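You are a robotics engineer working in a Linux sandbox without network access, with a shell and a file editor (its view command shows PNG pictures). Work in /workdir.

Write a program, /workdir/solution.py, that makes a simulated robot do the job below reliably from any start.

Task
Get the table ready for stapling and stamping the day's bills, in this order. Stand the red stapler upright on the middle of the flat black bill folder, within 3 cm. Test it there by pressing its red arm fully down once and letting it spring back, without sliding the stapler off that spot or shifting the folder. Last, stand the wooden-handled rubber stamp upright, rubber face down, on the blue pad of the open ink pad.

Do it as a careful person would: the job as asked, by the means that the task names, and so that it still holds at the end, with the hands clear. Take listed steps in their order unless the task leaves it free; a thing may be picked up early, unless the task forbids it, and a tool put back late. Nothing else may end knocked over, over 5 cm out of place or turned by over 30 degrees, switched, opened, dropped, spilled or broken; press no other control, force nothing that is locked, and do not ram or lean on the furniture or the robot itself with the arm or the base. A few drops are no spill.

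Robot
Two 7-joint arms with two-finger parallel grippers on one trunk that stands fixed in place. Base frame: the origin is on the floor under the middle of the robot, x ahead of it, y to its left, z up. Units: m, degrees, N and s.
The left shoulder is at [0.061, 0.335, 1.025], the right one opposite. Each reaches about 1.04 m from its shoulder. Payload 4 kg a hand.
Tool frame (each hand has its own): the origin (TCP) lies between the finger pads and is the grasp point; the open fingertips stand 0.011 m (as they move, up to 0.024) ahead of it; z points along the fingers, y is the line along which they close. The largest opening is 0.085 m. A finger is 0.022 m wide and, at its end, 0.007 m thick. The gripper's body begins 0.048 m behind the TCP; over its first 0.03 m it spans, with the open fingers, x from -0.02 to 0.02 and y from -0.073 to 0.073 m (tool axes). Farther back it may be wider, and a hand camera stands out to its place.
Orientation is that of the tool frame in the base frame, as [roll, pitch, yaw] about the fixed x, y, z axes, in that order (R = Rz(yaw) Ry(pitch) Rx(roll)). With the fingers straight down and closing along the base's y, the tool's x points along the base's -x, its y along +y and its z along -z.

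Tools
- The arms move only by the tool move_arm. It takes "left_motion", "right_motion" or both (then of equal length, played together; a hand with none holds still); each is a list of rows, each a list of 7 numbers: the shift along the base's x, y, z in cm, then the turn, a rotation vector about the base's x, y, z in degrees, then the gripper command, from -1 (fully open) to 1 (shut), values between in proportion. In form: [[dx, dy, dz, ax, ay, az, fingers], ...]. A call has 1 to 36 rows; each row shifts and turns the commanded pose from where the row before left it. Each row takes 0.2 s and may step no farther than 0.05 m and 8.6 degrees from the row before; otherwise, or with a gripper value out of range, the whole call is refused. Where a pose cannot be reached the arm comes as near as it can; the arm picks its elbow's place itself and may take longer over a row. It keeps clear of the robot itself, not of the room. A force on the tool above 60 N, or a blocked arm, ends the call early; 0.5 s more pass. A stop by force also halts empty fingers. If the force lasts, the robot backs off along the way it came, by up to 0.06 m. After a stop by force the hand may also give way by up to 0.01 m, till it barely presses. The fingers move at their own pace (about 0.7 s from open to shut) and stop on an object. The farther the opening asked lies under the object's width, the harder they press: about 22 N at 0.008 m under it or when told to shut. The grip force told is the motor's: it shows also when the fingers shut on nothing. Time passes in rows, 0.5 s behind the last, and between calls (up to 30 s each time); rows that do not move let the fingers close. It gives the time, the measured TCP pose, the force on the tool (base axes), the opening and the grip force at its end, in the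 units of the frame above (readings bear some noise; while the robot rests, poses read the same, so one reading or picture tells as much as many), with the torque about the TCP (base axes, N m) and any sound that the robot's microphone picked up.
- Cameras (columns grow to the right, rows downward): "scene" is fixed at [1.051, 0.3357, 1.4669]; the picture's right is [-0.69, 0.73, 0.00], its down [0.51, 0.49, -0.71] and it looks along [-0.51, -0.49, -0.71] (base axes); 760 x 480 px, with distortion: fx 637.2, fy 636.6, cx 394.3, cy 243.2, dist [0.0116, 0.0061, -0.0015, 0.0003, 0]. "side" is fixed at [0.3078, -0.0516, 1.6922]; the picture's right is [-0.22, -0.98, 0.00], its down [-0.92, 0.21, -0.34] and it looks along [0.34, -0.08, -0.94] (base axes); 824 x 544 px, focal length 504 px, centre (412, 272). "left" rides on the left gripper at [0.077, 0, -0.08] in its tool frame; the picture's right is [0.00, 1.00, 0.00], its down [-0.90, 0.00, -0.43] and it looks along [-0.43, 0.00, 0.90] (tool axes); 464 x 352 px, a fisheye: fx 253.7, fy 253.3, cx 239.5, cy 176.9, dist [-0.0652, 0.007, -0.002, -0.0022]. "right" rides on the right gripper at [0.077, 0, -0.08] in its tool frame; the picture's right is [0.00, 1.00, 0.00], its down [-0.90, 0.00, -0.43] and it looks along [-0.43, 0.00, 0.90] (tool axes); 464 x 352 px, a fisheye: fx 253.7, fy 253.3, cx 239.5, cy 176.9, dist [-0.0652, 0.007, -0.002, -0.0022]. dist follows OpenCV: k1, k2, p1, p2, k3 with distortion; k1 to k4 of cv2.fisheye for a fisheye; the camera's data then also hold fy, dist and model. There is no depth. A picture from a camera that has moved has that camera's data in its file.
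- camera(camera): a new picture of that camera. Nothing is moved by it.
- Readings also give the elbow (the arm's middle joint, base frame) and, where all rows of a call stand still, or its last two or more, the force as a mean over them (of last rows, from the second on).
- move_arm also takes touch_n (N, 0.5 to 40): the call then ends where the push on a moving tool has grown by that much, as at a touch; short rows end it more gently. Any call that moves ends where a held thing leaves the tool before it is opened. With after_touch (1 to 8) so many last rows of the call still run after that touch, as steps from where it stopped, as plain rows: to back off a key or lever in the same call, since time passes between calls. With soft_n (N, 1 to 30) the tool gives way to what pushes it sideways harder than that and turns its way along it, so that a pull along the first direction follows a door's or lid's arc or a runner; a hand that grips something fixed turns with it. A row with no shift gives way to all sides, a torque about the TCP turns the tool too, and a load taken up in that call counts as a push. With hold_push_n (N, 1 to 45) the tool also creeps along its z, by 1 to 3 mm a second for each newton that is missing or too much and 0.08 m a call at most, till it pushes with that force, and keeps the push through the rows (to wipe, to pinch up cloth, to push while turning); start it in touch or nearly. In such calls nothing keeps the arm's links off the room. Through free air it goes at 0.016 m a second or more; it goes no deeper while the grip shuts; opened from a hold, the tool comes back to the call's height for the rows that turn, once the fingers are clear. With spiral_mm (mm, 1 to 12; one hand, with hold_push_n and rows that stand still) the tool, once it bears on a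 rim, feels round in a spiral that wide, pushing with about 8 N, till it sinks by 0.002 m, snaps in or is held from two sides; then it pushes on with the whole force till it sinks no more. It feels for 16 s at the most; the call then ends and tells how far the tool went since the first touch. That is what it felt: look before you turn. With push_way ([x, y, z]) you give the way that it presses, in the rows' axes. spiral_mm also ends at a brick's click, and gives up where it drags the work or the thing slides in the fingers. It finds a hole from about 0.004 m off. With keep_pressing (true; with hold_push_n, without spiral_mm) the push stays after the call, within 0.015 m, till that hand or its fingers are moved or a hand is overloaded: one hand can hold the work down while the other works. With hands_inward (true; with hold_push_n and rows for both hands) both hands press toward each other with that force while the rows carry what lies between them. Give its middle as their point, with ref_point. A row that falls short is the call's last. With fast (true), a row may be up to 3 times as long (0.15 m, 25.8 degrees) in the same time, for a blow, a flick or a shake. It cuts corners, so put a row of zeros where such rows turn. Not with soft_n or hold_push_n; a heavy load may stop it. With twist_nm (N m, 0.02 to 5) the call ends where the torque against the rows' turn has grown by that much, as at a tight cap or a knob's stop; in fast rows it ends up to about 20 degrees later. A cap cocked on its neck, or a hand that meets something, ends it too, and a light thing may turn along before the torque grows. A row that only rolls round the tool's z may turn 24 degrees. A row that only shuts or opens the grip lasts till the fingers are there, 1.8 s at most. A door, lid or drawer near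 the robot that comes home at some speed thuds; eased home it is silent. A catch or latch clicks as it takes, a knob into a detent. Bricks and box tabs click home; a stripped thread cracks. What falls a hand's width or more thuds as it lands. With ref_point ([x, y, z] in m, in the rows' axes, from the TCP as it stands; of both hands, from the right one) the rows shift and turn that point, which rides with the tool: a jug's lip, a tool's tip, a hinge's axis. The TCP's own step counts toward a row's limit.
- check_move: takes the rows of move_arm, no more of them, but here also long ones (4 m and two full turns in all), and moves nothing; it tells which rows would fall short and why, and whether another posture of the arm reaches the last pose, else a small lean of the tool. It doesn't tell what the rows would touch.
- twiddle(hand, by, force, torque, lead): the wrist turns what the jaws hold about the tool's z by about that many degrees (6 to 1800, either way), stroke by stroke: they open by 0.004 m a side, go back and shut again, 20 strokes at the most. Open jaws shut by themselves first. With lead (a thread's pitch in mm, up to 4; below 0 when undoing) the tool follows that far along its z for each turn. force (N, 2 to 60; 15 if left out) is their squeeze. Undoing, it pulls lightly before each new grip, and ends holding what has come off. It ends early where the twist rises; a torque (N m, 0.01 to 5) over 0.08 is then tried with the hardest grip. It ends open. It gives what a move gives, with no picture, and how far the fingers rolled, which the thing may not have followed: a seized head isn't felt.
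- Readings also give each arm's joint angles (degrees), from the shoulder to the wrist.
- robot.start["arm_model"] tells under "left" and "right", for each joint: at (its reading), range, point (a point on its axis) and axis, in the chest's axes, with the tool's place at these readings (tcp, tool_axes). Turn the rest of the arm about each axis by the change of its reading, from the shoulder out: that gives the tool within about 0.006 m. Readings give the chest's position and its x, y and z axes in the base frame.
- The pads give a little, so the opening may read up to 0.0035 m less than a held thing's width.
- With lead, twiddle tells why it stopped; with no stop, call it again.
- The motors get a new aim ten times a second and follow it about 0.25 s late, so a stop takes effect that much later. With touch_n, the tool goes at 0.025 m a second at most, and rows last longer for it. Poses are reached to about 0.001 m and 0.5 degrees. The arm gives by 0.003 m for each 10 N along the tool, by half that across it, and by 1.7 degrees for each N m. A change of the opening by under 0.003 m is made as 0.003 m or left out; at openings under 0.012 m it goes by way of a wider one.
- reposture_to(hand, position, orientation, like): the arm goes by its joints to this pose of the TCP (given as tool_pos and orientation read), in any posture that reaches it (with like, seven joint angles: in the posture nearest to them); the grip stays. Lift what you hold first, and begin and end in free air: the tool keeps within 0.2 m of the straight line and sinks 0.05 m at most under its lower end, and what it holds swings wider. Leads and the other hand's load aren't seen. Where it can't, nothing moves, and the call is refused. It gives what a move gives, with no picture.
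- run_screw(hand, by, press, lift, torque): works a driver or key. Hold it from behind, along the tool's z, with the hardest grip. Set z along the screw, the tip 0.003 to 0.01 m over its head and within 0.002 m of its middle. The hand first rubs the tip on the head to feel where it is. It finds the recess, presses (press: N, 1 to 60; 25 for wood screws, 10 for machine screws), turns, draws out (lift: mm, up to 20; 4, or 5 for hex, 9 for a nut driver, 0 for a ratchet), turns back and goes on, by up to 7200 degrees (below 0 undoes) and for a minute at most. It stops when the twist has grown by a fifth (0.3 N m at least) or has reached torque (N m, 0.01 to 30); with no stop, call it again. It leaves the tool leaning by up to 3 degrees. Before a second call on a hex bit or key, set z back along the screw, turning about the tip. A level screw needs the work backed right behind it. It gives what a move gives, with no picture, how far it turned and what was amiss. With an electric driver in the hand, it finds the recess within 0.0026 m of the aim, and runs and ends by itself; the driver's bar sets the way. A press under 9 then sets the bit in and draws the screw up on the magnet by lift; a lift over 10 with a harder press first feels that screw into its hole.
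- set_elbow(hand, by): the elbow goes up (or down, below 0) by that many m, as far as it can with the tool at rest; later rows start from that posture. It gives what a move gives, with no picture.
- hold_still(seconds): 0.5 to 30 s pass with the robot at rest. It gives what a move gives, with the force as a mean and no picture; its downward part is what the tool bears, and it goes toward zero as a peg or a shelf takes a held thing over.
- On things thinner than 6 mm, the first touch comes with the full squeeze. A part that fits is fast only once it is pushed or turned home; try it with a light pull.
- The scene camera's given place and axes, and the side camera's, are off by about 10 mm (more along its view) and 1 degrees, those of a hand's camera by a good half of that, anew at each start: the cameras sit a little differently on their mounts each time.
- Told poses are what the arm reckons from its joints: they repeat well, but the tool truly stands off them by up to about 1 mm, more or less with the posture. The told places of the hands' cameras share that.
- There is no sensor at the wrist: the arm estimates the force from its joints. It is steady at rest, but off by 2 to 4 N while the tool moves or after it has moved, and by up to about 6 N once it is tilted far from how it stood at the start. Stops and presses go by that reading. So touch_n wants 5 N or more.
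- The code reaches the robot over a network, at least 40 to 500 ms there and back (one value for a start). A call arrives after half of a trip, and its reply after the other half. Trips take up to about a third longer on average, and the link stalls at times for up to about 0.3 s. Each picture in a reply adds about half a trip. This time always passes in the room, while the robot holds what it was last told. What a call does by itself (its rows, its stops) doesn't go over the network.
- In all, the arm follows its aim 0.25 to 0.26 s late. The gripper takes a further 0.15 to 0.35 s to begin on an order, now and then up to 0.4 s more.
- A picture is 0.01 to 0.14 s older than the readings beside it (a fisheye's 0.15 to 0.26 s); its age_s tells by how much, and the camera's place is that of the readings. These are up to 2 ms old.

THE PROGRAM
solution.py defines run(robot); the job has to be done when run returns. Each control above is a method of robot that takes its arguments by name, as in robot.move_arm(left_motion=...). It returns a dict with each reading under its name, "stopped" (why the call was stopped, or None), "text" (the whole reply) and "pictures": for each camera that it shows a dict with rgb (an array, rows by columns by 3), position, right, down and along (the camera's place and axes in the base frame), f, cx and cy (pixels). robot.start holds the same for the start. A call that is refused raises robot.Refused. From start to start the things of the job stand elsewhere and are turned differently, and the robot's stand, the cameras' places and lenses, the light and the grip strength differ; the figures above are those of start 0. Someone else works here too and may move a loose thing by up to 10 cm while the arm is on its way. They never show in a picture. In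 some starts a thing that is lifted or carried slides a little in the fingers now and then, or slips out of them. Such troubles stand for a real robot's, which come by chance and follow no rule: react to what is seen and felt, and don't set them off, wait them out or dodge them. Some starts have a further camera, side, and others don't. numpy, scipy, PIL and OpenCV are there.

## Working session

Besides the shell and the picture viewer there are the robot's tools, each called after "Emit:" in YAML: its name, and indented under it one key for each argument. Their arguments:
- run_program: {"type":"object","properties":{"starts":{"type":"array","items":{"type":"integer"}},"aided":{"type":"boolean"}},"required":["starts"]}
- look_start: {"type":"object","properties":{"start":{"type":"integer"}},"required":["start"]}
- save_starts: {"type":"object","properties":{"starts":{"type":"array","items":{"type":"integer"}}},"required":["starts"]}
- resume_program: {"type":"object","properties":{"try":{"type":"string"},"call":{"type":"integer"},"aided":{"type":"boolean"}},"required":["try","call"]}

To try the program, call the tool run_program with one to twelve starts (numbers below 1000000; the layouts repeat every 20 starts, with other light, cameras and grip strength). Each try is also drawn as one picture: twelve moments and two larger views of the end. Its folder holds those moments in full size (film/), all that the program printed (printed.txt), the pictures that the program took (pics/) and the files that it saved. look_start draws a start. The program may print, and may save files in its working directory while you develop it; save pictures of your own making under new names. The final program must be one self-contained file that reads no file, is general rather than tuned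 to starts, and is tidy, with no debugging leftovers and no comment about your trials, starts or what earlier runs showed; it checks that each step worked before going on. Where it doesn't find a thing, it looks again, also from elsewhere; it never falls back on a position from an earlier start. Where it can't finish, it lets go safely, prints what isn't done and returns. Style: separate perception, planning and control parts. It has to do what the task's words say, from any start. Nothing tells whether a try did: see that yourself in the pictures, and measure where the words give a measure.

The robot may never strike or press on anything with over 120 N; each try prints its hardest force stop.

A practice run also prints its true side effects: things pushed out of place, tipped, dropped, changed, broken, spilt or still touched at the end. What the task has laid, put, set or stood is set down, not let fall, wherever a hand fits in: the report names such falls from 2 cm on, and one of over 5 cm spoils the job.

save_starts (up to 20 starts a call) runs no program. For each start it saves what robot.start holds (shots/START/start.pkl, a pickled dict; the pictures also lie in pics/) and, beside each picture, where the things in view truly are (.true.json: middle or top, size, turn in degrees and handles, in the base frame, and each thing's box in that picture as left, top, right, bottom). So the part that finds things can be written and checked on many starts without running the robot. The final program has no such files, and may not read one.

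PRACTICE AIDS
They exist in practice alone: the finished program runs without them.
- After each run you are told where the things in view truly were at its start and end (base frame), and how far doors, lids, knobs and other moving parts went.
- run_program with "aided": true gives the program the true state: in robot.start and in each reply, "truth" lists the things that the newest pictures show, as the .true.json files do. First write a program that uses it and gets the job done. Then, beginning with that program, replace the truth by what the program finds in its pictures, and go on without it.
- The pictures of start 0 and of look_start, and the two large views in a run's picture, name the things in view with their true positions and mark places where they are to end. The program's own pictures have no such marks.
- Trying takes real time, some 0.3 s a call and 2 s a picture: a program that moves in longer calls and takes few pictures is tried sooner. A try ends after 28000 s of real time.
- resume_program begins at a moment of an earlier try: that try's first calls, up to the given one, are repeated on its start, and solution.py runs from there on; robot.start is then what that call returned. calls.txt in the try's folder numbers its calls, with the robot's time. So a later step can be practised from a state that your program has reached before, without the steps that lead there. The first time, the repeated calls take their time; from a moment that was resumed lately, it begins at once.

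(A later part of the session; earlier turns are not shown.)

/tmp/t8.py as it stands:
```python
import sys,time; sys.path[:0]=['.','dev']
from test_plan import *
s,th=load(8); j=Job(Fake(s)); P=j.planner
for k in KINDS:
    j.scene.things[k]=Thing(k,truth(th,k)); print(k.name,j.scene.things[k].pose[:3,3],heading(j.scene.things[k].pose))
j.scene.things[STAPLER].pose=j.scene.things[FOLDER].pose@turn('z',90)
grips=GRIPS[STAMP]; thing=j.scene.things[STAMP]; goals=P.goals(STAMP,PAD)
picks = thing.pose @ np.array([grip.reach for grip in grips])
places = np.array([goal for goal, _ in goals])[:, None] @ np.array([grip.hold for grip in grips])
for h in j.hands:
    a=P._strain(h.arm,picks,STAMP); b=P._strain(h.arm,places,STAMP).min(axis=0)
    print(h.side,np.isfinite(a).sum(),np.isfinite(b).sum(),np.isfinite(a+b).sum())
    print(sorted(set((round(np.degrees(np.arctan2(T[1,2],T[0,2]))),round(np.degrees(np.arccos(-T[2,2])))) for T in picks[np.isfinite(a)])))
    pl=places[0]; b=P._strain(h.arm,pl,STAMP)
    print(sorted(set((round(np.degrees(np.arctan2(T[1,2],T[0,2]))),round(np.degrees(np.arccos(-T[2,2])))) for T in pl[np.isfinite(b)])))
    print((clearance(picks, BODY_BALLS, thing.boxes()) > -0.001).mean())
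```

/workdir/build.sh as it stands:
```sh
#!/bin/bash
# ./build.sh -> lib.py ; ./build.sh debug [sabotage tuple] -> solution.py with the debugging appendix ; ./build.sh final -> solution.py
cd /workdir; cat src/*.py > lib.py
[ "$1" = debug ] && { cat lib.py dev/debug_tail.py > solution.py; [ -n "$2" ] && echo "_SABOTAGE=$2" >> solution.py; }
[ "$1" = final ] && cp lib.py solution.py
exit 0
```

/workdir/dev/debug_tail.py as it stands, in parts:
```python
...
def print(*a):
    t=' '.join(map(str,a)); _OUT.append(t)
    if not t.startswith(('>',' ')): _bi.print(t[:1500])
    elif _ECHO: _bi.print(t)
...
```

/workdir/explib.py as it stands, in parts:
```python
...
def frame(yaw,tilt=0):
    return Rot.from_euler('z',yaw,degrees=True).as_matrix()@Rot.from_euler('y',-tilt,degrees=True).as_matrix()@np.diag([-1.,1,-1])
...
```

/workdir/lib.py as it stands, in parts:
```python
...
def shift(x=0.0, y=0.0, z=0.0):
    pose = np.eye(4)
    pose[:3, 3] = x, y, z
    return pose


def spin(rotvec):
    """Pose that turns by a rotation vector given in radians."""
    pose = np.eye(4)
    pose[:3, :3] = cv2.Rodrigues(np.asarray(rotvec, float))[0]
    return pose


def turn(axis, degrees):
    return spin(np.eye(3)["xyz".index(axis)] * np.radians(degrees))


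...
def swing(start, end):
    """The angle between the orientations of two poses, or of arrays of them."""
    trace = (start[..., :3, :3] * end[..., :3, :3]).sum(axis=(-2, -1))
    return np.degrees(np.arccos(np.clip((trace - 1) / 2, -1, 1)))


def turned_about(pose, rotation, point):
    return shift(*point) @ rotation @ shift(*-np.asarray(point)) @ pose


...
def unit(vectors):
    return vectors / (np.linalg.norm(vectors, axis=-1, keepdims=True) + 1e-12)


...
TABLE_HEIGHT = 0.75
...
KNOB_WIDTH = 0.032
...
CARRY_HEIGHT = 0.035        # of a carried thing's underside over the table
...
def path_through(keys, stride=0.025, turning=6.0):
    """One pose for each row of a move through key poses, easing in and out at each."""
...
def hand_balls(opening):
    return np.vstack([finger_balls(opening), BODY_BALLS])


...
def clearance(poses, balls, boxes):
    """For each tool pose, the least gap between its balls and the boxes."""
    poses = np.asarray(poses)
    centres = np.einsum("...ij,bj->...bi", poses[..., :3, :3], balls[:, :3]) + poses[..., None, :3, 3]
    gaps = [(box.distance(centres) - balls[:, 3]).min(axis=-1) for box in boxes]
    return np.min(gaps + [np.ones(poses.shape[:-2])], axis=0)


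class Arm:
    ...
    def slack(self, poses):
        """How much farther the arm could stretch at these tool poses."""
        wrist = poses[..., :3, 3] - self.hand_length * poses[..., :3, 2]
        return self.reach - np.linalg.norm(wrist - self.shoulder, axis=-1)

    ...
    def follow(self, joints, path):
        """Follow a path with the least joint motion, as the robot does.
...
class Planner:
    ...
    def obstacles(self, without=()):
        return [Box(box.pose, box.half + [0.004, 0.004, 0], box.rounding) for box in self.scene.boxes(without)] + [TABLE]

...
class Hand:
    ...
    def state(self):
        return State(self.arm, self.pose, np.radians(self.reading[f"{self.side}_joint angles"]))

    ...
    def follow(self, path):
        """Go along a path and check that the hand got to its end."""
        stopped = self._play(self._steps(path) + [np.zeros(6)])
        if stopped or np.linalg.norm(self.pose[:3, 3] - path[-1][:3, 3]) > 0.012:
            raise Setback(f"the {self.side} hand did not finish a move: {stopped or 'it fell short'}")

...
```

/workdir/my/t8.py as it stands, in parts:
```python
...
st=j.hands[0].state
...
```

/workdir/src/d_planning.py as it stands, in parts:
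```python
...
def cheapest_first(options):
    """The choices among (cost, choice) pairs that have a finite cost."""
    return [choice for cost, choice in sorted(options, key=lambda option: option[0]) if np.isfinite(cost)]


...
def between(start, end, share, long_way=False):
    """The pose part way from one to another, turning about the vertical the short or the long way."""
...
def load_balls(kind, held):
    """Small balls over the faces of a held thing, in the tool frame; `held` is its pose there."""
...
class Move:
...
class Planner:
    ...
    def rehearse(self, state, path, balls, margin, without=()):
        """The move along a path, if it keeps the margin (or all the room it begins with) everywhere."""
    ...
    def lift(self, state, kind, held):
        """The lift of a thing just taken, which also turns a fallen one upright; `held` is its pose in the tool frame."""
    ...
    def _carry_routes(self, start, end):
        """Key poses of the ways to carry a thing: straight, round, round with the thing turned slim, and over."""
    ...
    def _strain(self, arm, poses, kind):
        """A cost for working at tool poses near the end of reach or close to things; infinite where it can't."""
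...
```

```bash
cd /workdir && cat src/a_geometry.py src/b_shapes.py; cat dev/debug_tail.py
```

```text
"""Get a table ready for stapling and stamping bills.

The stapler is stood on the middle of the bill folder and pressed once, then the
rubber stamp is stood on the blue ink pad.

The file has five parts: geometry, the shapes of the things, perception, planning
and control, followed by the job itself.  Lengths are in metres, angles in degrees
unless a name says otherwise, and a pose is a 4 x 4 matrix in the base frame.
"""
from dataclasses import dataclass, field
from itertools import product
from typing import Callable

import cv2
import numpy as np
from scipy import ndimage
from scipy.optimize import least_squares
from scipy.spatial.transform import Rotation


# =============================================================================
# Geometry
# =============================================================================

def shift(x=0.0, y=0.0, z=0.0):
    pose = np.eye(4)
    pose[:3, 3] = x, y, z
    return pose


def spin(rotvec):
    """Pose that turns by a rotation vector given in radians."""
    pose = np.eye(4)
    pose[:3, :3] = cv2.Rodrigues(np.asarray(rotvec, float))[0]
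    return pose


def turn(axis, degrees):
    return spin(np.eye(3)["xyz".index(axis)] * np.radians(degrees))


def rotvec_between(start, end):
    """Rotation vector (radians, base axes) that turns one pose into another."""
    return Rotation.from_matrix(end[:3, :3] @ start[:3, :3].T).as_rotvec()


def swing(start, end):
    """The angle between the orientations of two poses, or of arrays of them."""
    trace = (start[..., :3, :3] * end[..., :3, :3]).sum(axis=(-2, -1))
    return np.degrees(np.arccos(np.clip((trace - 1) / 2, -1, 1)))


def turned_about(pose, rotation, point):
    return shift(*point) @ rotation @ shift(*-np.asarray(point)) @ pose


def apply(pose, points):
    return np.asarray(points) @ pose[:3, :3].T + pose[:3, 3]


def unit(vectors):
    return vectors / (np.linalg.norm(vectors, axis=-1, keepdims=True) + 1e-12)


def heading(pose):
    """Direction of the pose's x axis, seen from above."""
    return np.degrees(np.arctan2(pose[1, 0], pose[0, 0]))


def wrap(degrees, period=360.0):
    return (degrees + period / 2) % period - period / 2


def apart(first, second):
    """Level distance between two poses."""
    return float(np.linalg.norm(first[:2, 3] - second[:2, 3]))


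@dataclass
class Box:
    """A cuboid, with the pose of its middle, its half sizes and the radius of its edges."""
    pose: np.ndarray
    half: np.ndarray
    rounding: float = 0.0

    @classmethod
    def spanning(cls, xs, ys, zs, rounding=0.0):
        ends = np.array([xs, ys, zs], float)
        return cls(shift(*ends.mean(axis=1)), np.ptp(ends, axis=1) / 2, rounding)

    def moved(self, pose):
        return Box(pose @ self.pose, self.half, self.rounding)

    def corners(self):
        return apply(self.pose, np.array(list(product((-1, 1), repeat=3))) * self.half)

    def local(self, points):
        return (points - self.pose[:3, 3]) @ self.pose[:3, :3]

    def distance(self, points):
        """Signed distance of points from the surface."""
        beyond = np.abs(self.local(points)) - self.half + self.rounding
        return np.linalg.norm(np.maximum(beyond, 0), axis=-1) + np.minimum(beyond.max(axis=-1), 0) - self.rounding

    def hides(self, eye, points):
        """Whether the box lies between the eye and each point."""
        start = self.local(eye)
        way = self.local(points) - start + 1e-12
        near, far = (-self.half - start) / way, (self.half - start) / way
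        enter, leave = np.minimum(near, far).max(axis=-1), np.maximum(near, far).min(axis=-1)
        return (enter < leave) & (enter < 0.98) & (leave > 0)


# =============================================================================
# The things: shapes and colours.  Each has its origin under its middle.
# =============================================================================

TABLE_HEIGHT = 0.75
SAFE_HEIGHT = TABLE_HEIGHT + 0.37       # a hand up here is above everything on the table
WORK_AREA = Box.spanning((0.15, 1.15), (-0.65, 0.65), (TABLE_HEIGHT, TABLE_HEIGHT))

FOLDER_THICKNESS = 0.012
PAD_HEIGHT = 0.014
STAPLER_WIDTH = 0.038
STAPLER_PLATE = 0.008
STAPLER_HINGE = np.array([-0.059, 0.0, 0.024])
STAPLER_PRESS_SPOT = np.array([0.050, 0.0, 0.057])
STAPLER_STROKE = 9.0
KNOB_MIDDLE = np.array([0.0, 0.0, 0.060])
KNOB_WIDTH = 0.032


def redness(r, g, b):
    return (r - g - np.abs(g - b) - 25) / 55


def blueness(r, g, b):
    return (b - (r + g) / 2 - 25) / 45


def woodiness(r, g, b):
    warmth = np.log((r + 10) / (b + 10))
    hue = (g - b) / np.maximum(r - b, 5)
    orange = np.clip((hue - 0.18) / 0.17, 0, 1) * np.clip((1.0 - hue) / 0.15, 0, 1) * np.clip((r - 35) / 30, 0, 1)
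    tinted = np.minimum((np.log((r + 10) / (g + 10)) - 0.08) / 0.2 * np.clip((r - 45) / 30, 0, 1), 1)
    by_blue = ndimage.uniform_filter(ndimage.maximum_filter(np.clip(blueness(r, g, b), 0, 1), 31), 5)
    # Wood turns lilac where it mirrors the blue pad.
    return ndimage.grey_closing(np.maximum((warmth * orange - 0.27) / 0.40, (tinted + 0.2) * by_blue - 0.2), 5)


def blackness(r, g, b):
    """Darker and less yellow than the table.  In the sun, black shines as brightly as wood, but stays grey."""
    red, yellow = np.log((r + 10) / (g + 10)), np.log((g + 10) / (b + 10))
    tone = yellow + 0.16 * np.log(g + 10)
    table = (red > 0) & (red < 0.2) & (yellow > 0.6 * red) & (g > 50)
    table_tone = np.median(tone[table & (yellow >= np.median(yellow[table]))]) if table.any() else 0.9
    return (table_tone - tone) / 0.28


def leafiness(r, g, b):
    return ndimage.gaussian_filter((np.minimum(g - b, 3 * (g - r)) / (g + 25) - 0.08) / 0.25, 1.5)


def tin_greenness(r, g, b):
    return (np.minimum(g - r, 2 * (b - r) + 12) / (g + 20) - 0.04) / 0.14 * np.clip((g - b + 2) / 6, 0, 1)


def lathed(profile, sides=20):
    """Vertices of a round body from (radius, height) pairs."""
    around = np.linspace(0, 2 * np.pi, sides, endpoint=False)
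    return np.array([(r * np.cos(a), r * np.sin(a), z) for r, z in profile for a in around])


def arched(sections):
    """Vertices of a shell from (x, half width, lower edge, crest) cross-sections."""
    over = np.linspace(0, np.pi, 11)
    across, up = np.sign(np.cos(over)) * np.abs(np.cos(over)) ** 0.39, np.abs(np.sin(over)) ** 0.39
    return np.array([(x, half * y, low + (top - low) * z) for x, half, low, top in sections for y, z in zip(across, up)])


@dataclass(eq=False)
class Kind:
    name: str
    colour: Callable        # picture channels -> about 1 on the thing, 0 beside it
    parts: list             # vertices of the convex parts that have this colour
    bulk: list              # boxes that enclose the whole thing
    grain: float            # cell size for searching it
    period: float           # the turn about z after which it looks the same
    fallen: list = field(default_factory=list)      # ways it can lie when tipped over
    crisp: bool = True      # whether its outline is sharp enough to be traced


STAPLER = Kind(
    "stapler", redness,
    parts=[arched([(-0.0718, 0.0101, 0.0264, 0.0386), (-0.0678, 0.0163, 0.0284, 0.0403),
                   (-0.0518, 0.0170, 0.0310, 0.0442), (-0.0268, 0.0176, 0.0362, 0.0502),
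                   (-0.0018, 0.0177, 0.0402, 0.0547), (0.0231, 0.0177, 0.0428, 0.0572),
                   (0.0481, 0.0170, 0.0449, 0.0569), (0.0601, 0.0158, 0.0454, 0.0566),
                   (0.0661, 0.0116, 0.0430, 0.0550), (0.0691, 0.0055, 0.0425, 0.0523)])],
    bulk=[Box.spanning((-0.075, 0.075), (-0.019, 0.019), (0, 0.057))],
    grain=0.003, period=360,
    fallen=[shift(z=0.019) @ turn("x", side * 92) @ shift(z=-0.02) for side in (1, -1)])
STAMP = Kind(
    "stamp", woodiness,
    parts=[Box.spanning((-0.0305, 0.0305), (-0.0146, 0.0146), (0.003, 0.0145)).corners(),
           lathed([(0.008, 0.014), (0.0073, 0.036)]),
           lathed([(0.007, 0.034), (0.0133, 0.050), (0.0158, 0.056), (0.0157, 0.062),
                   (0.0138, 0.068), (0.0080, 0.073), (0.0020, 0.0758)])],
    bulk=[Box.spanning((-0.031, 0.031), (-0.016, 0.016), (0, 0.018)),
          Box.spanning((-0.015, 0.015), (-0.015, 0.015), (0.018, 0.078))],
    grain=0.002, period=180,
    fallen=[shift(z=0.016) @ turn("x", side * 90) @ shift(z=-0.03) for side in (1, -1)])
FOLDER = Kind(
    "bill folder", blackness,
    parts=[np.vstack([Box.spanning((-0.076, 0.076), (-0.116, 0.116), (0, FOLDER_THICKNESS)).corners(),
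                      Box.spanning((-0.079, 0.079), (-0.119, 0.119), (0.003, 0.008)).corners()])],
    bulk=[Box.spanning((-0.08, 0.08), (-0.12, 0.12), (0, FOLDER_THICKNESS))],
    grain=0.005, period=180)
PAD = Kind(
    "ink pad", blueness,
    parts=[Box.spanning((-0.05, 0.05), (-0.031, 0.031), (0.0125, 0.013)).corners()],
    bulk=[Box.spanning((-0.055, 0.055), (-0.108, 0.108), (0, 0.012)),      # the lid may lie on either side
          Box.spanning((-0.055, 0.055), (-0.036, 0.036), (0, 0.016))],
    grain=0.003, period=180)
TREE = Kind(
    "potted tree", leafiness,
    parts=[lathed([(0.075 * np.cos(a), 0.21 + 0.075 * np.sin(a)) for a in np.linspace(-1.4, 1.4, 7)], 12)],
    bulk=[Box.spanning((-0.08, 0.08), (-0.08, 0.08), (0.13, 0.295), rounding=0.07),
          Box.spanning((-0.055, 0.055), (-0.055, 0.055), (-0.04, 0.125), rounding=0.04)],
    grain=0.006, period=10, crisp=False)
DISPENSER = Kind(
    "napkin dispenser", tin_greenness,
    parts=[Box.spanning((-0.047, 0.047), (-0.04, 0.04), (0.115, 0.135)).corners()],
    bulk=[Box.spanning((-0.055, 0.055), (-0.055, 0.055), (-0.01, 0.14), rounding=0.01)],
    grain=0.004, period=180, crisp=False)

JOB_KINDS = (STAPLER, FOLDER, STAMP, PAD)
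KINDS = JOB_KINDS + (TREE, DISPENSER)


def fingertip_reach(opening):
    """How far the fingertips stand ahead of the TCP."""
    return np.interp(opening, (0, 0.02, 0.04, 0.06, 0.085), (0.0245, 0.0242, 0.0225, 0.019, 0.011))




# ---------------------------------------------------------------- debugging appendix
import pickle as _pk, time as _tm, traceback as _tb
_NAME={STAPLER:'stapler',FOLDER:'bill folder',STAMP:'rubber stamp',PAD:'ink pad_top',TREE:'small potted tree',DISPENSER:'napkin dispenser'}
_TRUTH={}
import builtins as _bi
_OUT=[]
def print(*a):
    t=' '.join(map(str,a)); _OUT.append(t)
    if not t.startswith(('>',' ')): _bi.print(t[:1500])
    elif _ECHO: _bi.print(t)
_ECHO=False
def _note_truth(r):
    t=r.get('truth') if isinstance(r,dict) else None
    if t:
        for x in (t['things'] if isinstance(t,dict) else t): _TRUTH[x['name']+('_top' if 'top' in x else '')]=x
def _err(th):
    t=_TRUTH.get(_NAME[th.kind]); s=f"{th.kind.name}@({th.pose[0,3]:.3f},{th.pose[1,3]:.3f},{th.pose[2,3]:.3f}) h{heading(th.pose):.0f} tilt{np.degrees(np.arccos(np.clip(th.pose[2,2],-1,1))):.0f} fit{th.fit:.2f} sh{th.shown:.2f} m{th.match:.2f}"
    if t:
        c=np.array(t.get('centre',t.get('top'))); zc={STAPLER:.016,STAMP:.039,FOLDER:.006,PAD:.014}.get(th.kind,0); d=(apply(th.pose,[0,0,zc])-c)*1e3
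        s+=f" ERR({d[0]:.0f},{d[1]:.0f},{d[2] if zc else 0:.0f})/{wrap(heading(th.pose)-t['yaw']-180*(th.kind is STAPLER),th.kind.period if th.kind is not DISPENSER else 90):.0f} ttilt{t.get('tilt')}"
    return s
class _Rec:
    def __init__(s,robot): s.r=robot; s.start=robot.start; s.Refused=robot.Refused; s.log=[('start',{},robot.start)]; _note_truth(robot.start)
    def __getattr__(s,name):
        def call(**kw):
            r=getattr(s.r,name)(**kw); s.log.append((name,kw,dict(r))); _note_truth(r); n=len(s.log)-1
            if name=='camera': print(f"  #{n} camera {kw['camera']}")
            else:
                h='left' if 'left_motion' in kw or kw.get('hand')=='left' else 'right'; o={k:v for k,v in kw.items() if 'motion' not in k}
                print(f"  #{n} t{r['t']:.1f} {name} {h} n{len(kw.get(h+'_motion',()))} {o or ''} pos{np.round(r[h+'_tool_pos'],4).tolist()} rpy{np.round(r[h+'_orientation']).tolist()} F{np.round(r.get(h+'_mean force',r[h+'_contact_force']),1).tolist()} w{r[h+'_width']:.4f} g{r[h+'_grasp_force']:.0f} {r['stopped'] or ''} {r.get('sound') or ''}")
            return r
        return call
def _trace(cls,name,after=None):
    f=getattr(cls,name)
    def g(self,*a,**k):
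        if after is None: print(f"> {name} {[getattr(x,'name',None) or (x if isinstance(x,(str,float)) else '') for x in a]}")
        t=_tm.process_time(); r=f(self,*a,**k)
        if after: after(self,a,r,_tm.process_time()-t)
        return r
    setattr(cls,name,g)
for _n,_f in list(vars(Job).items()):
    if callable(_f) and not _n.startswith('_') and _n not in('attempt','go','look','persist','run','stands_on','fixed_views'): _trace(Job,_n)
_trace(Scene,'update',lambda s,a,r,t:print(f"    update {t:.1f}s mount{np.round(np.r_[s.mounts[a[1]][:3]*1e3,np.degrees(s.mounts[a[1]][3:])],1).tolist()}"+''.join('\n      '+('GONE '+k.name if v is False else _err(s.things[k])) for k,v in r.items() if v is not None)))
_trace(Scene,'survey',lambda s,a,r,t:print(f"    survey {t:.1f}s"+''.join('\n      '+(_err(s.things[k]) if k in s.things else k.name+' NONE') for k in a[1])))
_trace(Scene,'find_in_hand',lambda s,a,r,t:print(f"    in hand {t:.1f}s {_err(r)} moved{np.round((r.pose[:3,3]-a[2][:3,3])*1e3,1).tolist()} turned{np.round(np.degrees(rotvec_between(a[2],r.pose)),1).tolist()}"))
_trace(Hand,'press_stapler',lambda s,a,r,t:print(f'    PRESS share {r:.2f}'))
for _n in('overview','transfer','viewpoint','park','best_carry','press'): _trace(Planner,_n,lambda s,a,r,t,n=_n:(t>1.5 or not (r[0] if isinstance(r,tuple) else r)) and print(f"    plan {n} {t:.1f}s {'ok' if (r[0] if isinstance(r,tuple) else r) else 'NONE'}"))
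_run=run
def run(robot):
    rec=_Rec(robot)
    try: _run(rec)
    except Exception: print(_tb.format_exc())
    finally:
        if not _ECHO:
            for _,_,r in rec.log:
                r['pictures']={c:{**p,'rgb':None} for c,p in (r.get('pictures') or {}).items()}
            _pk.dump(rec.log,open('log.pkl','wb')); open('debug.txt','w').write('\n'.join(_OUT)+'\n')


_SABOTAGE=()
_done=set()
_bring=Job.bring_to
def _bring_to(self,kind,base):
    if kind.name in _SABOTAGE and kind not in _done:
        _done.add(kind); h=self.hand; rng=np.random.default_rng(int(self.robot.start['left_tool_pos'][0]*1e4)+int(self.robot.start['pictures']['scene']['f']*100))
        carry,goal=self.planner.best_carry(h.state,*self.load,self.planner.goals(kind,base))
        h.follow(carry.path[:max(1,int(len(carry.path)*rng.uniform(.1,.9)))])
        T=h.pose@self.load[1]; first=rng.choice([-1,1])
        for ang in(first*50,-first*50,first*35,-first*35,0):
            end=turned_about(h.pose,spin(T[:3,0]*np.radians(ang)),h.pose[:3,3]); end=shift(z=-.005)@end
            m=self.planner.rehearse(h.state,path_through([h.pose,end]),hand_balls(.06),.003,without=(kind,))
            if m: break
        p0=h.pose; print(f'SABOTAGE {kind.name} {ang}'); h.follow(m.path); h.set_opening(.06); h.follow(path_through([h.pose,shift(z=.05)@h.pose,shift(z=.05)@p0])); h.set_opening(0.0)
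        raise Setback('sabotage')
    return _bring(self,kind,base)
Job.bring_to=_bring_to
```

```bash
cd /workdir && cat src/c_perception.py
```

```text
# =============================================================================
# Perception
# =============================================================================

WELL_SHOWN = 0.55           # with this share of its outline in a picture, a thing can be measured


class View:
    """One picture and its camera.  `mount` holds the camera's offset and tilt on its mount."""

    def __init__(self, picture, mount=None, tool=None, opening=0.085):
        self.rgb = cv2.GaussianBlur(np.asarray(picture["rgb"], np.float32), (0, 0), 0.6)
        self.told_place = np.asarray(picture["position"], float)
        self.told_axes = Rotation.from_matrix([picture["right"], picture["down"], picture["along"]]).as_matrix()
        self.focal = np.array([picture["f"], picture.get("fy", picture["f"])], float)
        self.centre = np.array([picture["cx"], picture["cy"]], float)
        self.distortion = np.r_[np.asarray(picture.get("dist", ()), float), np.zeros(5)][:5]
        self.fisheye = picture.get("model") == "fisheye"
        self.mount = np.zeros(6) if mount is None else mount
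        self.tool = tool
        self.gripper = [] if tool is None else [box.moved(tool) for box in self._gripper_boxes(opening)]
        self._colours = {}

    @staticmethod
    def _gripper_boxes(opening):
        inner, tip = opening / 2 - 0.003, fingertip_reach(opening) + 0.005
        boxes = [Box.spanning((-0.035, 0.035), (-0.05, 0.05), (-0.12, -0.052))]
        for side in (1, -1):
            boxes.append(Box.spanning((-0.014, 0.014), (side * inner, side * (inner + 0.016)), (-0.03, tip)))
            boxes.append(Box.spanning((-0.022, 0.022), (side * inner * 0.7, side * 0.08), (-0.08, tip - 0.038)))
        return boxes

    @property
    def eye(self):
        return self.told_place + self.mount[:3] @ self.told_axes

    def colour(self, kind):
        if kind not in self._colours:
            self._colours[kind] = kind.colour(*self.rgb.transpose(2, 0, 1)).astype(np.float32)
        return self._colours[kind]

    def _rays(self, points):
        return (points - self.eye) @ self.told_axes.T @ spin(self.mount[3:])[:3, :3]

    def project(self, points):
        ray, k = self._rays(points), self.distortion
        if self.fisheye:
            off_axis = np.minimum(np.arctan2(np.hypot(ray[..., 0], ray[..., 1]), ray[..., 2]), 1.4)
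            radius = off_axis * np.polyval([*k[3::-1], 1], off_axis ** 2)
            return unit(ray[..., :2]) * radius[..., None] * self.focal + self.centre
        x, y = (np.clip(ray[..., i] / np.maximum(ray[..., 2], 1e-3), -2, 2) for i in (0, 1))
        r2 = x * x + y * y
        gain = np.polyval([k[4], k[1], k[0], 1], r2)
        return np.stack([x * gain + 2 * k[2] * x * y + k[3] * (r2 + 2 * x * x),
                         y * gain + 2 * k[3] * x * y + k[2] * (r2 + 2 * y * y)], axis=-1) * self.focal + self.centre

    def sees(self, points, blockers=()):
        """Whether each point lies in the picture, with neither the gripper nor a blocker before it."""
        pixels = self.project(points)
        seen = ((pixels > 3) & (pixels < np.array(self.rgb.shape[1::-1]) - 4)).all(axis=-1)
        if self.fisheye:
            seen &= np.linalg.norm(pixels - self.centre, axis=-1) < 0.95 * self.focal[0]
        for box in (*self.gripper, *blockers):
            seen[seen] = ~box.hides(self.eye, points[seen])
        return seen

    def is_close_to(self, point):
        """Whether the camera looks down on a point from near enough to measure it well."""
        ray = self.eye - point
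        return np.linalg.norm(ray) < np.clip(1.5 * ray[2], 0.23, 0.38)

    def sample(self, kind, pixels):
        pixels = pixels.astype(np.float32)
        return cv2.remap(self.colour(kind), pixels[..., 0], pixels[..., 1], cv2.INTER_LINEAR,
                         borderMode=cv2.BORDER_REPLICATE)


@dataclass(eq=False)
class Thing:
    """A thing at a place, with how well the picture bears that out."""
    kind: Kind
    pose: np.ndarray
    fit: float = 0.0        # share of its visible outline that lies on an edge of its colour
    shown: float = 0.0      # share of its outline that is visible
    match: float = 0.0      # how well its colour fills the outline and no more, up to 1
    views: list = field(default_factory=list)       # hand pictures that show it at this place

    @property
    def upright(self):
        return self.pose[2, 2] > np.cos(np.radians(20))

    def boxes(self):
        return [box.moved(self.pose) for box in self.kind.bulk]


def outline(view, kind, pose, samples=140):
    """Points on a thing's silhouette (in its own frame) and their outward directions in the picture."""
    parts = [apply(pose, part) - view.eye for part in kind.parts]
    ahead = unit(unit(np.concatenate(parts)).mean(axis=0))
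    across = unit(np.cross(ahead, np.eye(3)[np.argmin(np.abs(ahead))]))
    plane = np.array([across, np.cross(ahead, across)])

    def flat(rays):
        return rays @ plane.T / np.maximum(rays @ ahead, 1e-3)[:, None]

    rims = [part[cv2.convexHull(flat(part).astype(np.float32), returnPoints=False)[:, 0]] for part in parts]
    rims = [np.vstack([rim, rim[:1]]) for rim in rims]
    lengths = [np.linalg.norm(np.diff(rim, axis=0), axis=1) for rim in rims]
    normals = [unit(np.diff(flat(rim), axis=0)) @ [[0, -1], [1, 0]] for rim in rims]
    spacing = sum(length.sum() for length in lengths) / samples
    points, outward = [], []
    for i, (rim, length) in enumerate(zip(rims, lengths)):
        ends = np.r_[0, np.cumsum(length)]
        along = np.arange(spacing / 2, ends[-1], spacing)
        edge = np.searchsorted(ends, along) - 1
        rays = rim[edge] + ((along - ends[edge]) / length[edge])[:, None] * (rim[edge + 1] - rim[edge])
        free = np.ones(len(rays), bool)
        for j in set(range(len(rims))) - {i}:
            free &= (((flat(rays)[:, None] - flat(rims[j])[:-1]) * normals[j]).sum(axis=-1) > 0).any(axis=1)
        points.append(rays[free] + view.eye)
        outward.append(normals[i][edge][free] @ plane)
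    points, outward = np.concatenate(points), np.concatenate(outward)
    return apply(np.linalg.inv(pose), points), unit(view.project(points + 1e-4 * outward) - view.project(points))


@dataclass
class Edges:
    """Where the edges of a thing's colour lie along its expected outline."""
    view: View
    points: np.ndarray      # in the thing's frame
    pixels: np.ndarray
    normals: np.ndarray
    fit: float
    shown: float

    def errors(self, pose):
        return ((self.view.project(apply(pose, self.points)) - self.pixels) * self.normals).sum(axis=1)


def trace_edges(view, kind, pose, reach, blockers=()):
    """Look for the edge of the thing's colour within `reach` metres of its outline."""
    points, normals = outline(view, kind, pose)
    placed = apply(pose, points)
    seen = view.sees(placed, blockers)
    if seen.sum() < 12:
        return Edges(view, points[:0], normals[:0], normals[:0], 0.0, 0.0)
    points, normals, placed = points[seen], normals[seen], placed[seen]
    per_metre = view.focal[0] / np.median(np.linalg.norm(placed - view.eye, axis=1))
    span = max(reach * per_metre, 2.5)
    steps = np.arange(-span - 3, span + 3, 0.25)
    expected = view.project(placed)
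    profiles = view.sample(kind, expected[:, None] + steps[:, None] * normals[:, None])
    drop = -ndimage.gaussian_filter1d(profiles, 3.5, axis=1, order=1) * 4
    peaks = (drop >= np.roll(drop, 1, axis=1)) & (drop >= np.roll(drop, -1, axis=1)) & (np.abs(steps) <= span)
    drop = np.where(peaks, drop * (1 - 0.4 * (steps / span) ** 2), 0)
    found, offset = drop.max(axis=1) > 0.05, steps[drop.argmax(axis=1)]
    fit = np.mean(found * np.exp(-0.5 * (offset / (0.7 + 0.0004 * per_metre)) ** 2))
    pixels = expected + offset[:, None] * normals
    return Edges(view, points[found], pixels[found], normals[found], float(fit), float(seen.mean()))


def coverage(view, thing, blockers):
    """The share of a thing's visible inside that has its colour."""
    rim = apply(thing.pose, outline(view, thing.kind, thing.pose)[0])
    points = np.concatenate([rim.mean(axis=0) + scale * (rim - rim.mean(axis=0)) for scale in (0.3, 0.6, 0.85)])
    points = points[view.sees(points, blockers)]
    return float(np.mean(view.sample(thing.kind, view.project(points)[None]) > 0.4)) if len(points) else 0.0


def softened(errors, scale):
    """Errors rescaled so that least squares pays little heed to those far above `scale`."""
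    return np.sign(errors) * scale * np.sqrt(np.log1p((errors / scale) ** 2))


def slid(pose, change):
    """A pose slid level by change[:2] and turned about the vertical by change[2] radians."""
    return shift(*change[:2]) @ turned_about(pose, spin([0, 0, change[2]]), pose[:3, 3])


def nudged_about(pivot):
    """A move that shifts a pose by change[:3] and turns it about a point by the rotation vector change[3:]."""
    return lambda pose, change: shift(*change[:3]) @ turned_about(pose, spin(change[3:]), pivot)


def settle(views, thing, blockers=(), move=slid, spread=(0.03, 0.03, 0.5), reaches=(0.009, 0.006, 0.003, 0.002)):
    """Fit a thing's outline to some pictures.  It may move by `move`, each way by about `spread`."""
    spread, change = np.asarray(spread), np.zeros(len(spread))
    for reach in reaches:
        traced = [trace_edges(view, thing.kind, move(thing.pose, change), reach, blockers) for view in views]
        if sum(len(edges.points) for edges in traced) < 12:
            break

        def errors(values):
            pose = move(thing.pose, values)
            return np.r_[softened(np.concatenate([edges.errors(pose) for edges in traced]), 350 * reach), values / spread]

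        change = least_squares(errors, change, x_scale=spread, max_nfev=6).x
    pose = move(thing.pose, change)
    traced = [trace_edges(view, thing.kind, pose, 0.002, blockers) for view in views]
    shown = np.array([edges.shown for edges in traced])
    return Thing(thing.kind, pose, shown @ [edges.fit for edges in traced] / (shown.sum() + 1e-9), shown.max(), thing.match)


class TopView:
    """How much a level patch at a kind's height has that kind's colour: -1 to 1, and 0 where hidden."""

    def __init__(self, view, kind, area, level, blockers):
        self.view, self.kind, self.level = view, kind, level
        vertices = np.concatenate(kind.parts)
        self.size = np.ptp(vertices, axis=0)
        self.height = level + (vertices[:, 2].min() + vertices[:, 2].max()) / 2
        self.border = int(1.5 * self.size.max() / kind.grain)
        self.origin = area.pose[:2, 3] - area.half[:2] - self.border * kind.grain
        counts = (2 * area.half[:2] / kind.grain).astype(int) + 2 * self.border + 1
        cells = np.moveaxis(np.indices(counts), 0, -1) * kind.grain + self.origin
        points = np.dstack([cells, np.full(counts, self.height)])
        colour = 2 * np.clip(view.sample(kind, view.project(points)), 0, 1) - 1
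        self.seen = view.sees(points, blockers)
        self.colour = (colour * self.seen).astype(np.float32)

    def blobs(self, count):
        """Places of the strongest patches of about the kind's size."""
        width = self.size[:2].min() / self.kind.grain
        colour = (self.colour + 1) * self.seen
        blob = cv2.GaussianBlur(colour, (0, 0), 0.3 * width) - 0.7 * cv2.GaussianBlur(colour, (0, 0), 0.9 * width)
        peaks = (blob == ndimage.maximum_filter(blob, int(width) + 1)) & (blob > 0.15)
        cells = np.argwhere(peaks[self.border:-self.border, self.border:-self.border]) + self.border
        return cells[np.argsort(-blob[tuple(cells.T)])[:count]] * self.kind.grain + self.origin

    def best_shift(self, pose, reach, rest):
        """Slide a silhouette to where the colour fills it best.  Gives the match and the pose there."""
        grain, eye = self.kind.grain, self.view.eye
        shadows = []
        for part in self.kind.parts:
            rays = apply(pose @ rest, part) - eye
            shadow = eye[:2] + rays[:, :2] * (self.height - eye[2]) / np.minimum(rays[:, 2:], -0.02)
            shadows.append((shadow - self.origin) / grain)
        rim, slack = 5, int(reach / grain)
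        low = np.concatenate(shadows).min(axis=0).astype(int) - rim
        high = np.concatenate(shadows).max(axis=0).astype(int) + rim + 2
        if (low < slack).any() or (high + slack > self.colour.shape).any():
            return -1.0, pose
        inside = np.zeros(high - low, np.uint8)
        for shadow in shadows:
            cv2.fillConvexPoly(inside, cv2.convexHull(np.int32((shadow - low)[:, ::-1] * 16)), 1, shift=4)
        ring = cv2.dilate(inside, np.ones((3, 3)), iterations=rim - 1) - inside
        pattern = (inside / inside.sum() - ring / ring.sum()).astype(np.float32) / 2
        patch = self.colour[low[0] - slack:high[0] + slack, low[1] - slack:high[1] + slack]
        scores = cv2.matchTemplate(patch, pattern, cv2.TM_CCORR)
        best = np.array(np.unravel_index(scores.argmax(), scores.shape))
        return float(scores.max()), shift(*(best - slack) * grain) @ pose

    def guesses(self, rests):
        """The likeliest poses for each patch of colour, way of resting and half turn."""
        for place, rest in product(self.blobs(5), rests):
            for first in np.arange(0, self.kind.period, 180):
                yaws = np.arange(first, min(first + 180, self.kind.period), 10)
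                pose = shift(*place, self.level)
                for reach in (0.4 * self.size.max(), 0.15 * self.size.max()):
                    tries = [self.best_shift(shift(*pose[:3, 3]) @ turn("z", yaw), reach, rest) for yaw in yaws]
                    match, pose = max(tries, key=lambda attempt: attempt[0])
                    if match < 0.15:
                        break
                else:
                    yield Thing(self.kind, pose @ rest, match=match)


def merit(thing):
    return thing.match + thing.fit * min(1.0, 0.4 + thing.shown)


def credible(thing):
    if not thing.kind.crisp:
        return thing.match > 0.6
    if thing.shown < WELL_SHOWN:
        return thing.shown > 0.25 and thing.match > 0.2 and thing.fit > 0.65
    return thing.match > 0.2 and thing.fit > 0.3 and merit(thing) > 0.6 + 0.3 * thing.shown


def calibrate(mount, things, tool_views, apparent):
    """Adjust a hand camera's mount so that its pictures of the same resting things agree.

    `apparent` gives the poses at which the things appear in the last of the views.
    """
    seen = [(thing, [view for view in thing.views if view in tool_views]) for thing in things]
    seen = [(thing, views) for thing, views in seen if views]
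    if not seen:
        return
    spread = np.r_[0.005, 0.005, 0.01, [0.007] * 3, [0.03, 0.03, 0.3] * len(seen)]
    change = np.r_[mount, np.zeros(3 * len(seen))]

    def poses(values):
        return [slid(thing.pose, part) for (thing, _), part in zip(seen, values[6:].reshape(-1, 3))]

    def errors(values, scale):
        mount[:] = values[:6]
        found = [edges.errors(pose) for group, pose in zip(traced, poses(values)) for edges in group]
        return np.r_[0.3 * softened(np.concatenate(found), scale), values / spread]

    for reach, scales in ((0.006, (10, 3)), (0.004, (1.2,)), (0.002, (0.6,))):
        traced = [[trace_edges(view, thing.kind, apparent.get(thing, pose) if view is tool_views[-1] else pose, reach)
                   for view in views] for (thing, views), pose in zip(seen, poses(change))]
        for scale in scales:
            change = least_squares(errors, change, x_scale=spread, max_nfev=5, args=(scale,)).x
        mount[:], apparent = change[:6], {}
    for (thing, _), pose in zip(seen, poses(change)):
        thing.pose = pose


class Scene:
    """What is known of the things on the table and of the hand cameras' mounts."""

    def __init__(self):
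        self.things = {}
        self.mounts = {side: np.zeros(6) for side in ("left", "right")}
        self._looks = {side: [] for side in self.mounts}
        self._placings = []         # each place at which a thing has been measured
        self._surveyed = []

    def boxes(self, without=()):
        return [box for kind, thing in self.things.items() if kind not in without for box in thing.boxes()]

    def footprints(self):
        """Points of the table on which things have been seen."""
        sure = [thing for thing in self._placings if thing.fit > 0.6 and thing.pose[2, 3] < TABLE_HEIGHT + 0.005]
        return np.vstack([*self._surveyed, *(apply(thing.pose, part) for thing in sure for part in thing.kind.parts)])

    def blockers(self, kind):
        """Boxes that may hide a part of this kind of thing."""
        return self.boxes(without=(kind, FOLDER, PAD, TREE))

    def level_under(self, kind, point):
        """Height of what a thing of this kind would rest on at a point."""
        for base, height in ((FOLDER, FOLDER_THICKNESS), (PAD, PAD_HEIGHT)):
            if kind in (STAPLER, STAMP) and base in self.things:
                top = self.things[base].boxes()[-1]
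                if (np.abs(top.local(point)) < top.half)[:2].all():
                    return TABLE_HEIGHT + height
        return TABLE_HEIGHT

    def search(self, view, kind, area=WORK_AREA, tipped=False):
        """The places within an area where a picture may show a kind of thing, best first."""
        blockers = self.blockers(kind)
        rests = [np.eye(4)] + (kind.fallen if tipped else [])
        level = self.level_under(kind, area.pose[:3, 3]) if area is not WORK_AREA else TABLE_HEIGHT
        top_view = TopView(view, kind, area, level, blockers)
        guesses = sorted(top_view.guesses(rests), key=lambda guess: -guess.match)
        if not kind.crisp:
            return guesses
        guesses = [guess for guess in guesses[:10] if guess.match > guesses[0].match - 0.25]
        for guess in guesses:
            ray = np.r_[guess.pose[:2, 3], top_view.height] - view.eye
            guess.pose = shift(*ray * (self.level_under(kind, guess.pose[:3, 3]) - level) / ray[2]) @ guess.pose
        return sorted((settle([view], guess, blockers) for guess in guesses), key=merit, reverse=True)

    def survey(self, views, kinds, tipped=False):
        """Find things anywhere on the table, trusting places on which several pictures agree."""
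        for kind in kinds:
            self.things.pop(kind, None)
            found = [[thing for thing in self.search(view, kind, tipped=tipped) if self._has_room(thing)]
                     for view in views]
            doubt = 0.9 if kind.crisp else 0.2
            best_vote = 0.35 if kind.crisp else 0.15
            for candidate in (thing for things in found for thing in things):
                near = [[thing for thing in things if apart(thing.pose, candidate.pose) < 0.06] for things in found]
                voters = [things[0] for things in near if things and merit(things[0]) > doubt]
                weights = np.array([merit(thing) - doubt for thing in voters])
                if weights.sum() > best_vote:
                    best_vote, pose = weights.sum(), voters[weights.argmax()].pose.copy()
                    pose[:2, 3] = np.average([thing.pose[:2, 3] for thing in voters], axis=0, weights=weights)
                    self.things[kind] = Thing(kind, pose)
        self._surveyed += [self.things[kind].pose[:3, 3].copy() for kind in kinds if kind in self.things]

    def _has_room(self, thing):
        tall = [other for other in self.things.values() if not other.kind.crisp]
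        return all(apart(thing.pose, other.pose) > 0.06 for other in tall)

    def seen_from_two_sides(self, thing, side):
        headings = [heading(view.tool) for view in thing.views if view.mount is self.mounts[side]]
        return any(abs(wrap(first - second)) > 60 for first, second in product(headings, headings))

    def update(self, view, side, held=None, tipped=()):
        """Take in a hand's picture.  Gives for each kind whether it is measured (True), gone (False) or neither."""
        sightings = {kind: self._follow(view, kind, kind in tipped) for kind in list(self.things) if kind is not held}
        apparent = {self._enter(sighting, view): sighting.pose for sighting in sightings.values() if sighting}
        if held is None:
            self._looks[side] = self._looks[side][:4] + self._looks[side][4:][-3:] + [view]
            calibrate(self.mounts[side], self._placings, self._looks[side], apparent)
        for thing, pose in apparent.items():
            self._refine(thing, pose, side, thing.kind in tipped)
        return {kind: sighting and True for kind, sighting in sightings.items()}

    def _follow(self, view, kind, tipped):
        """Check a thing's place against a picture.  Gives the thing if it can be measured, and False if it is gone."""
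        known, blockers = self.things[kind], self.blockers(kind)
        close = view.is_close_to(known.pose[:3, 3])
        as_known = settle([view], known, blockers, spread=(0.001, 0.001, 0.01), reaches=(0.003,))
        if as_known.shown < (0.2 if close and kind.crisp else 0.8) or (as_known.fit > 0.6 and as_known.shown < WELL_SHOWN):
            return None
        thing = settle([view], known, blockers) if kind.crisp else Thing(kind, known.pose)
        if thing.fit < (0.75 if close and thing.shown > 0.85 else 0.6):
            area = Box(shift(*known.pose[:3, 3]), np.array([0.13, 0.13, 0]))
            found = next(filter(credible, self.search(view, kind, area, tipped or not known.upright)), None)
            if found and (found.fit > thing.fit + 0.1 or not kind.crisp):
                thing = found
            elif thing.fit < 0.4:
                return False if close and coverage(view, known, blockers) < 0.7 else None
        if thing.upright and known.upright and abs(wrap(heading(thing.pose) - heading(known.pose))) > 165:
            thing = settle([view], Thing(kind, thing.pose @ turn("z", 180)), blockers) if kind.crisp else thing
        if kind.crisp and close and thing.shown > WELL_SHOWN:
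            return thing
        if not kind.crisp or (apart(thing.pose, known.pose) > 0.025 and thing.fit > 0.65 and thing.shown > 0.25):
            self.things[kind] = Thing(kind, thing.pose)
        return None

    def _enter(self, sighting, view):
        """Add a picture to the thing's present placing, or open a new placing if the thing has plainly moved."""
        known = self.things[sighting.kind]
        if known not in self._placings or apart(sighting.pose, known.pose) > 0.035 or swing(sighting.pose, known.pose) > 12:
            known = self.things[sighting.kind] = sighting
            self._placings.append(known)
        known.views.append(view)
        return known

    def _refine(self, thing, apparent, side, tipped):
        """Measure a thing in its newest picture, and forget older ones that disagree."""
        kind, blockers, (*older, newest) = thing.kind, self.blockers(thing.kind), thing.views[-5:]
        if self.seen_from_two_sides(thing, side):
            thing.pose = self._joint_pose(thing, tipped)
        shared, alone = (settle([newest], Thing(kind, pose), blockers) for pose in (thing.pose, apparent))
        fresh = alone if alone.fit > shared.fit + 0.2 else shared
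        thing.pose, thing.fit, thing.shown = fresh.pose, fresh.fit, fresh.shown
        for view in older:
            then = settle([view], thing, blockers, reaches=(0.006, 0.003))
            if then.fit < 0.3 or apart(then.pose, thing.pose) > 0.005:
                thing.views.remove(view)

    def _joint_pose(self, thing, tipped):
        """Pictures from two sides also tell the nose from the tail, and whether a thing rests on some edge."""
        blockers, views = self.blockers(thing.kind), thing.views[-4:]
        turns = (0, 180) if thing.kind.period == 360 and thing.upright else (0,)
        ways = [settle(views, Thing(thing.kind, thing.pose @ turn("z", angle)), blockers) for angle in turns]
        best = max(ways, key=lambda way: way.fit)
        if tipped and best.fit < 0.7:
            free = nudged_about(thing.boxes()[-1].pose[:3, 3])
            for way in [settle(views, way, blockers, free, spread=[0.01] * 3 + [0.2] * 3) for way in ways]:
                lowest = min(box.corners()[:, 2].min() for box in way.boxes()) - TABLE_HEIGHT
                if way.fit > max(best.fit + 0.1, 0.6) and -0.006 < lowest < PAD_HEIGHT + 0.004:
                    best = way
        return best.pose

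    def find_in_hand(self, view, kind, expected):
        """Where a held thing is now, given that it may have slid and swung between the pads."""
        move, closing_axis = nudged_about(view.tool[:3, 3]), view.tool[:3, 1]
        best = None
        for sunk, swung in product((0, 0.01), (0, -15, 15, -30, 30)):
            start = move(expected, np.r_[0, 0, -sunk, np.radians(swung) * closing_axis])
            thing = settle([view], Thing(kind, start), move=move, spread=(0.004, 0.004, 0.006, 0.12, 0.12, 0.12),
                           reaches=(0.008, 0.006, 0.004, 0.002, 0.001))
            if best is None or thing.fit > best.fit + 0.03:
                best = thing
            if best.fit > 0.7:
                break
        return best
```

```bash
cd /workdir && export OMP_NUM_THREADS=1 OPENBLAS_NUM_THREADS=1 && ./build.sh && cat >> my/t8.py <<'EOF'
    if d:
        start, gh = d.end.pose, np.linalg.inv(held)[2,3]
        keys=[start, shift(z=max(TABLE_HEIGHT + CARRY_HEIGHT + gh - start[2, 3], 0.015)) @ start]
        up=(start@held)[:3,2]; righting = spin(unit(np.cross(up, [0, 0, 1])) * np.arccos(up[2]))
        keys = [start, shift(z=0.025) @ start, turned_about(keys[1], righting, keys[1][:3, 3])]
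        path=path_through(keys,.01,5.)
        gaps=clearance([start]+path,hand_balls(KNOB_WIDTH),P.obstacles((kind,)))
        print('    gaps',np.round(gaps[[0,3,-5,-1]],3),gaps.min().round(3),'slack',st.arm.slack(np.array(path)).min().round(3),'endz',np.round(keys[-1][:3,2],2), 'follow',st.arm.follow(d.end.joints,path) is not None, np.degrees(d.end.joints).round())
EOF
python my/t8.py
```

```text
[0.65872829 0.00867131 0.766     ] {'name': 'rubber stamp', 'centre': [0.662, -0.013, 0.766], 'size': [0.062, 0.032, 0.078], 'yaw': -174.0, 'tilt': 89, 'foot_top_z': [0.749, 0.782], 'handles': [[0.66, 0.009, 0.766]]}
504 82 9 [0.0007 0.003  0.0035 0.0035 0.0041 0.0041 0.0049 0.0049 0.0058 0.0058]
137 1.5 [ 0.08 -0.76 -0.64] 0.0 0.0 True True False None
    gaps [0.003 0.023 0.067 0.08 ] 0.003 slack -0.072 endz [-0.07  0.64 -0.77] follow False [-22.  88. -74.  75.  42.  38.  57.]
139 1.65 [ 0.07 -0.64 -0.77] 0.0 0.0 True True False None
    gaps [0.003 0.024 0.067 0.058] 0.003 slack -0.099 endz [-0.08  0.76 -0.64] follow False [-14.  74. -57.  73.  25.  37.  61.]
140 1.65 [ 0.07 -0.64 -0.77] 0.0 0.0 True True False None
    gaps [0.003 0.024 0.067 0.065] 0.003 slack -0.099 endz [-0.08  0.76 -0.64] follow False [  2.  62. -19.  74. -36.  39. -78.]
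141 1.8 [ 0.05 -0.5  -0.87] 0.0 0.0 True True False None
    gaps [0.004 0.023 0.063 0.034] 0.004 slack -0.123 endz [-0.09  0.86 -0.5 ] follow False [ -4.  66. -42.  69.  15.  41.  61.]
142 1.8 [ 0.05 -0.5  -0.87] 0.0 0.0 True True False None
    gaps [0.004 0.023 0.067 0.034] 0.004 slack -0.123 endz [-0.09  0.86 -0.5 ] follow False [ 11.  59.  -9.  70. -30.  44. -90.]
143 1.95 [ 0.04 -0.34 -0.94] 0.0 0.0 True True False None
    gaps [0.005 0.022 0.04  0.012] 0.005 slack -0.145 endz [-0.1   0.93 -0.34] follow False [  7.  63. -30.  63.  11.  49.  58.]
144 1.95 [ 0.04 -0.34 -0.94] 0.0 0.0 True True False None
    gaps [0.005 0.022 0.05  0.02 ] 0.005 slack -0.145 endz [-0.1   0.93 -0.34] follow False [  19.   59.   -1.   64.  -23.   50. -102.]
145 2.1 [ 0.02 -0.17 -0.98] 0.0 0.0 True True False None
    gaps [ 0.006  0.021  0.017 -0.009] -0.009 slack -0.164 endz [-0.1   0.98 -0.17] follow False [ 12.  65. -32.  55.  23.  60.  48.]
146 2.1 [ 0.02 -0.17 -0.98] 0.0 0.0 True True False None
    gaps [0.006 0.021 0.026 0.023] 0.006 slack -0.164 endz [-0.1   0.98 -0.17] follow False [  27.   61.    6.   56.  -17.   59. -112.]
```

```bash
cd /workdir && export OMP_NUM_THREADS=1 OPENBLAS_NUM_THREADS=1 && cat dev/ed.py && python - <<'EOF'
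import sys; sys.path.insert(0,'dev')
from ed import *
between('d_planning.py','    def lift(self, state, kind, held):','    def _carry_routes(', '''    def lift(self, state, kind, held):
        """The lift of a thing just taken, which also turns a fallen one upright; `held` is its pose in the tool frame."""
        start, up, balls = state.pose, (state.pose @ held)[:3, 2], hand_balls(KNOB_WIDTH)
        top = shift(z=max(TABLE_HEIGHT + CARRY_HEIGHT + np.linalg.inv(held)[2, 3] - start[2, 3], 0.015)) @ start
        fallen = up[2] < 0.9
        rise = self.rehearse(state, path_through([start, shift(z=0.025) @ start if fallen else top], 0.01), balls, 0.002, (kind,))
        if rise is None or not fallen:
            return rise
        righting = spin(unit(np.cross(up, [0, 0, 1])) * np.arccos(up[2]))
        ends = [turned_about(top, turn("z", yaw) @ righting, top[:3, 3]) for yaw in range(-175, 176, 35)]
        for end in cheapest_first((self._strain(state.arm, end, kind) + 0.005 * swing(start, end), end) for end in ends):
            path = path_through([rise.end.pose, end], 0.01, 5.0)
            move = self.rehearse(rise.end, path, np.vstack([balls, load_balls(kind, held)]), 0.004, (kind,))
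            if move:
                return Move(rise.path + path, move.end)
        return None

''')
EOF
./build.sh && sed -i '/^    if d:/,$d' my/t8.py && time python my/t8.py
```

```text
def sub(f,a,b):
    f='/workdir/src/'+f; s=open(f).read(); assert s.count(a)==1,(f,a,s.count(a)); open(f,'w').write(s.replace(a,b))
def between(f,a,z,b):
    """replace from the start of a up to (not including) z; z=None: to the end"""
    f='/workdir/src/'+f; s=open(f).read(); assert s.count(a)==1,(f,a,s.count(a)); i=s.index(a); j=len(s) if z is None else s.index(z,i+1); open(f,'w').write(s[:i]+b+s[j:])
[0.65872829 0.00867131 0.766     ] {'name': 'rubber stamp', 'centre': [0.662, -0.013, 0.766], 'size': [0.062, 0.032, 0.078], 'yaw': -174.0, 'tilt': 89, 'foot_top_z': [0.749, 0.782], 'handles': [[0.66, 0.009, 0.766]]}
504 82 9 [0.0007 0.003  0.0035 0.0035 0.0041 0.0041 0.0049 0.0049 0.0058 0.0058]
137 1.5 [ 0.08 -0.76 -0.64] 0.0 0.0 True True False None
139 1.65 [ 0.07 -0.64 -0.77] 0.0 0.0 True True False None
140 1.65 [ 0.07 -0.64 -0.77] 0.0 0.0 True True False None
141 1.8 [ 0.05 -0.5  -0.87] 0.0 0.0 True True False None
142 1.8 [ 0.05 -0.5  -0.87] 0.0 0.0 True True False None
143 1.95 [ 0.04 -0.34 -0.94] 0.0 0.0 True True False None
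144 1.95 [ 0.04 -0.34 -0.94] 0.0 0.0 True True False None
145 2.1 [ 0.02 -0.17 -0.98] 0.0 0.0 True True False None
146 2.1 [ 0.02 -0.17 -0.98] 0.0 0.0 True True False None
real	0m1.466s
user	0m1.350s
sys	0m0.089s
```

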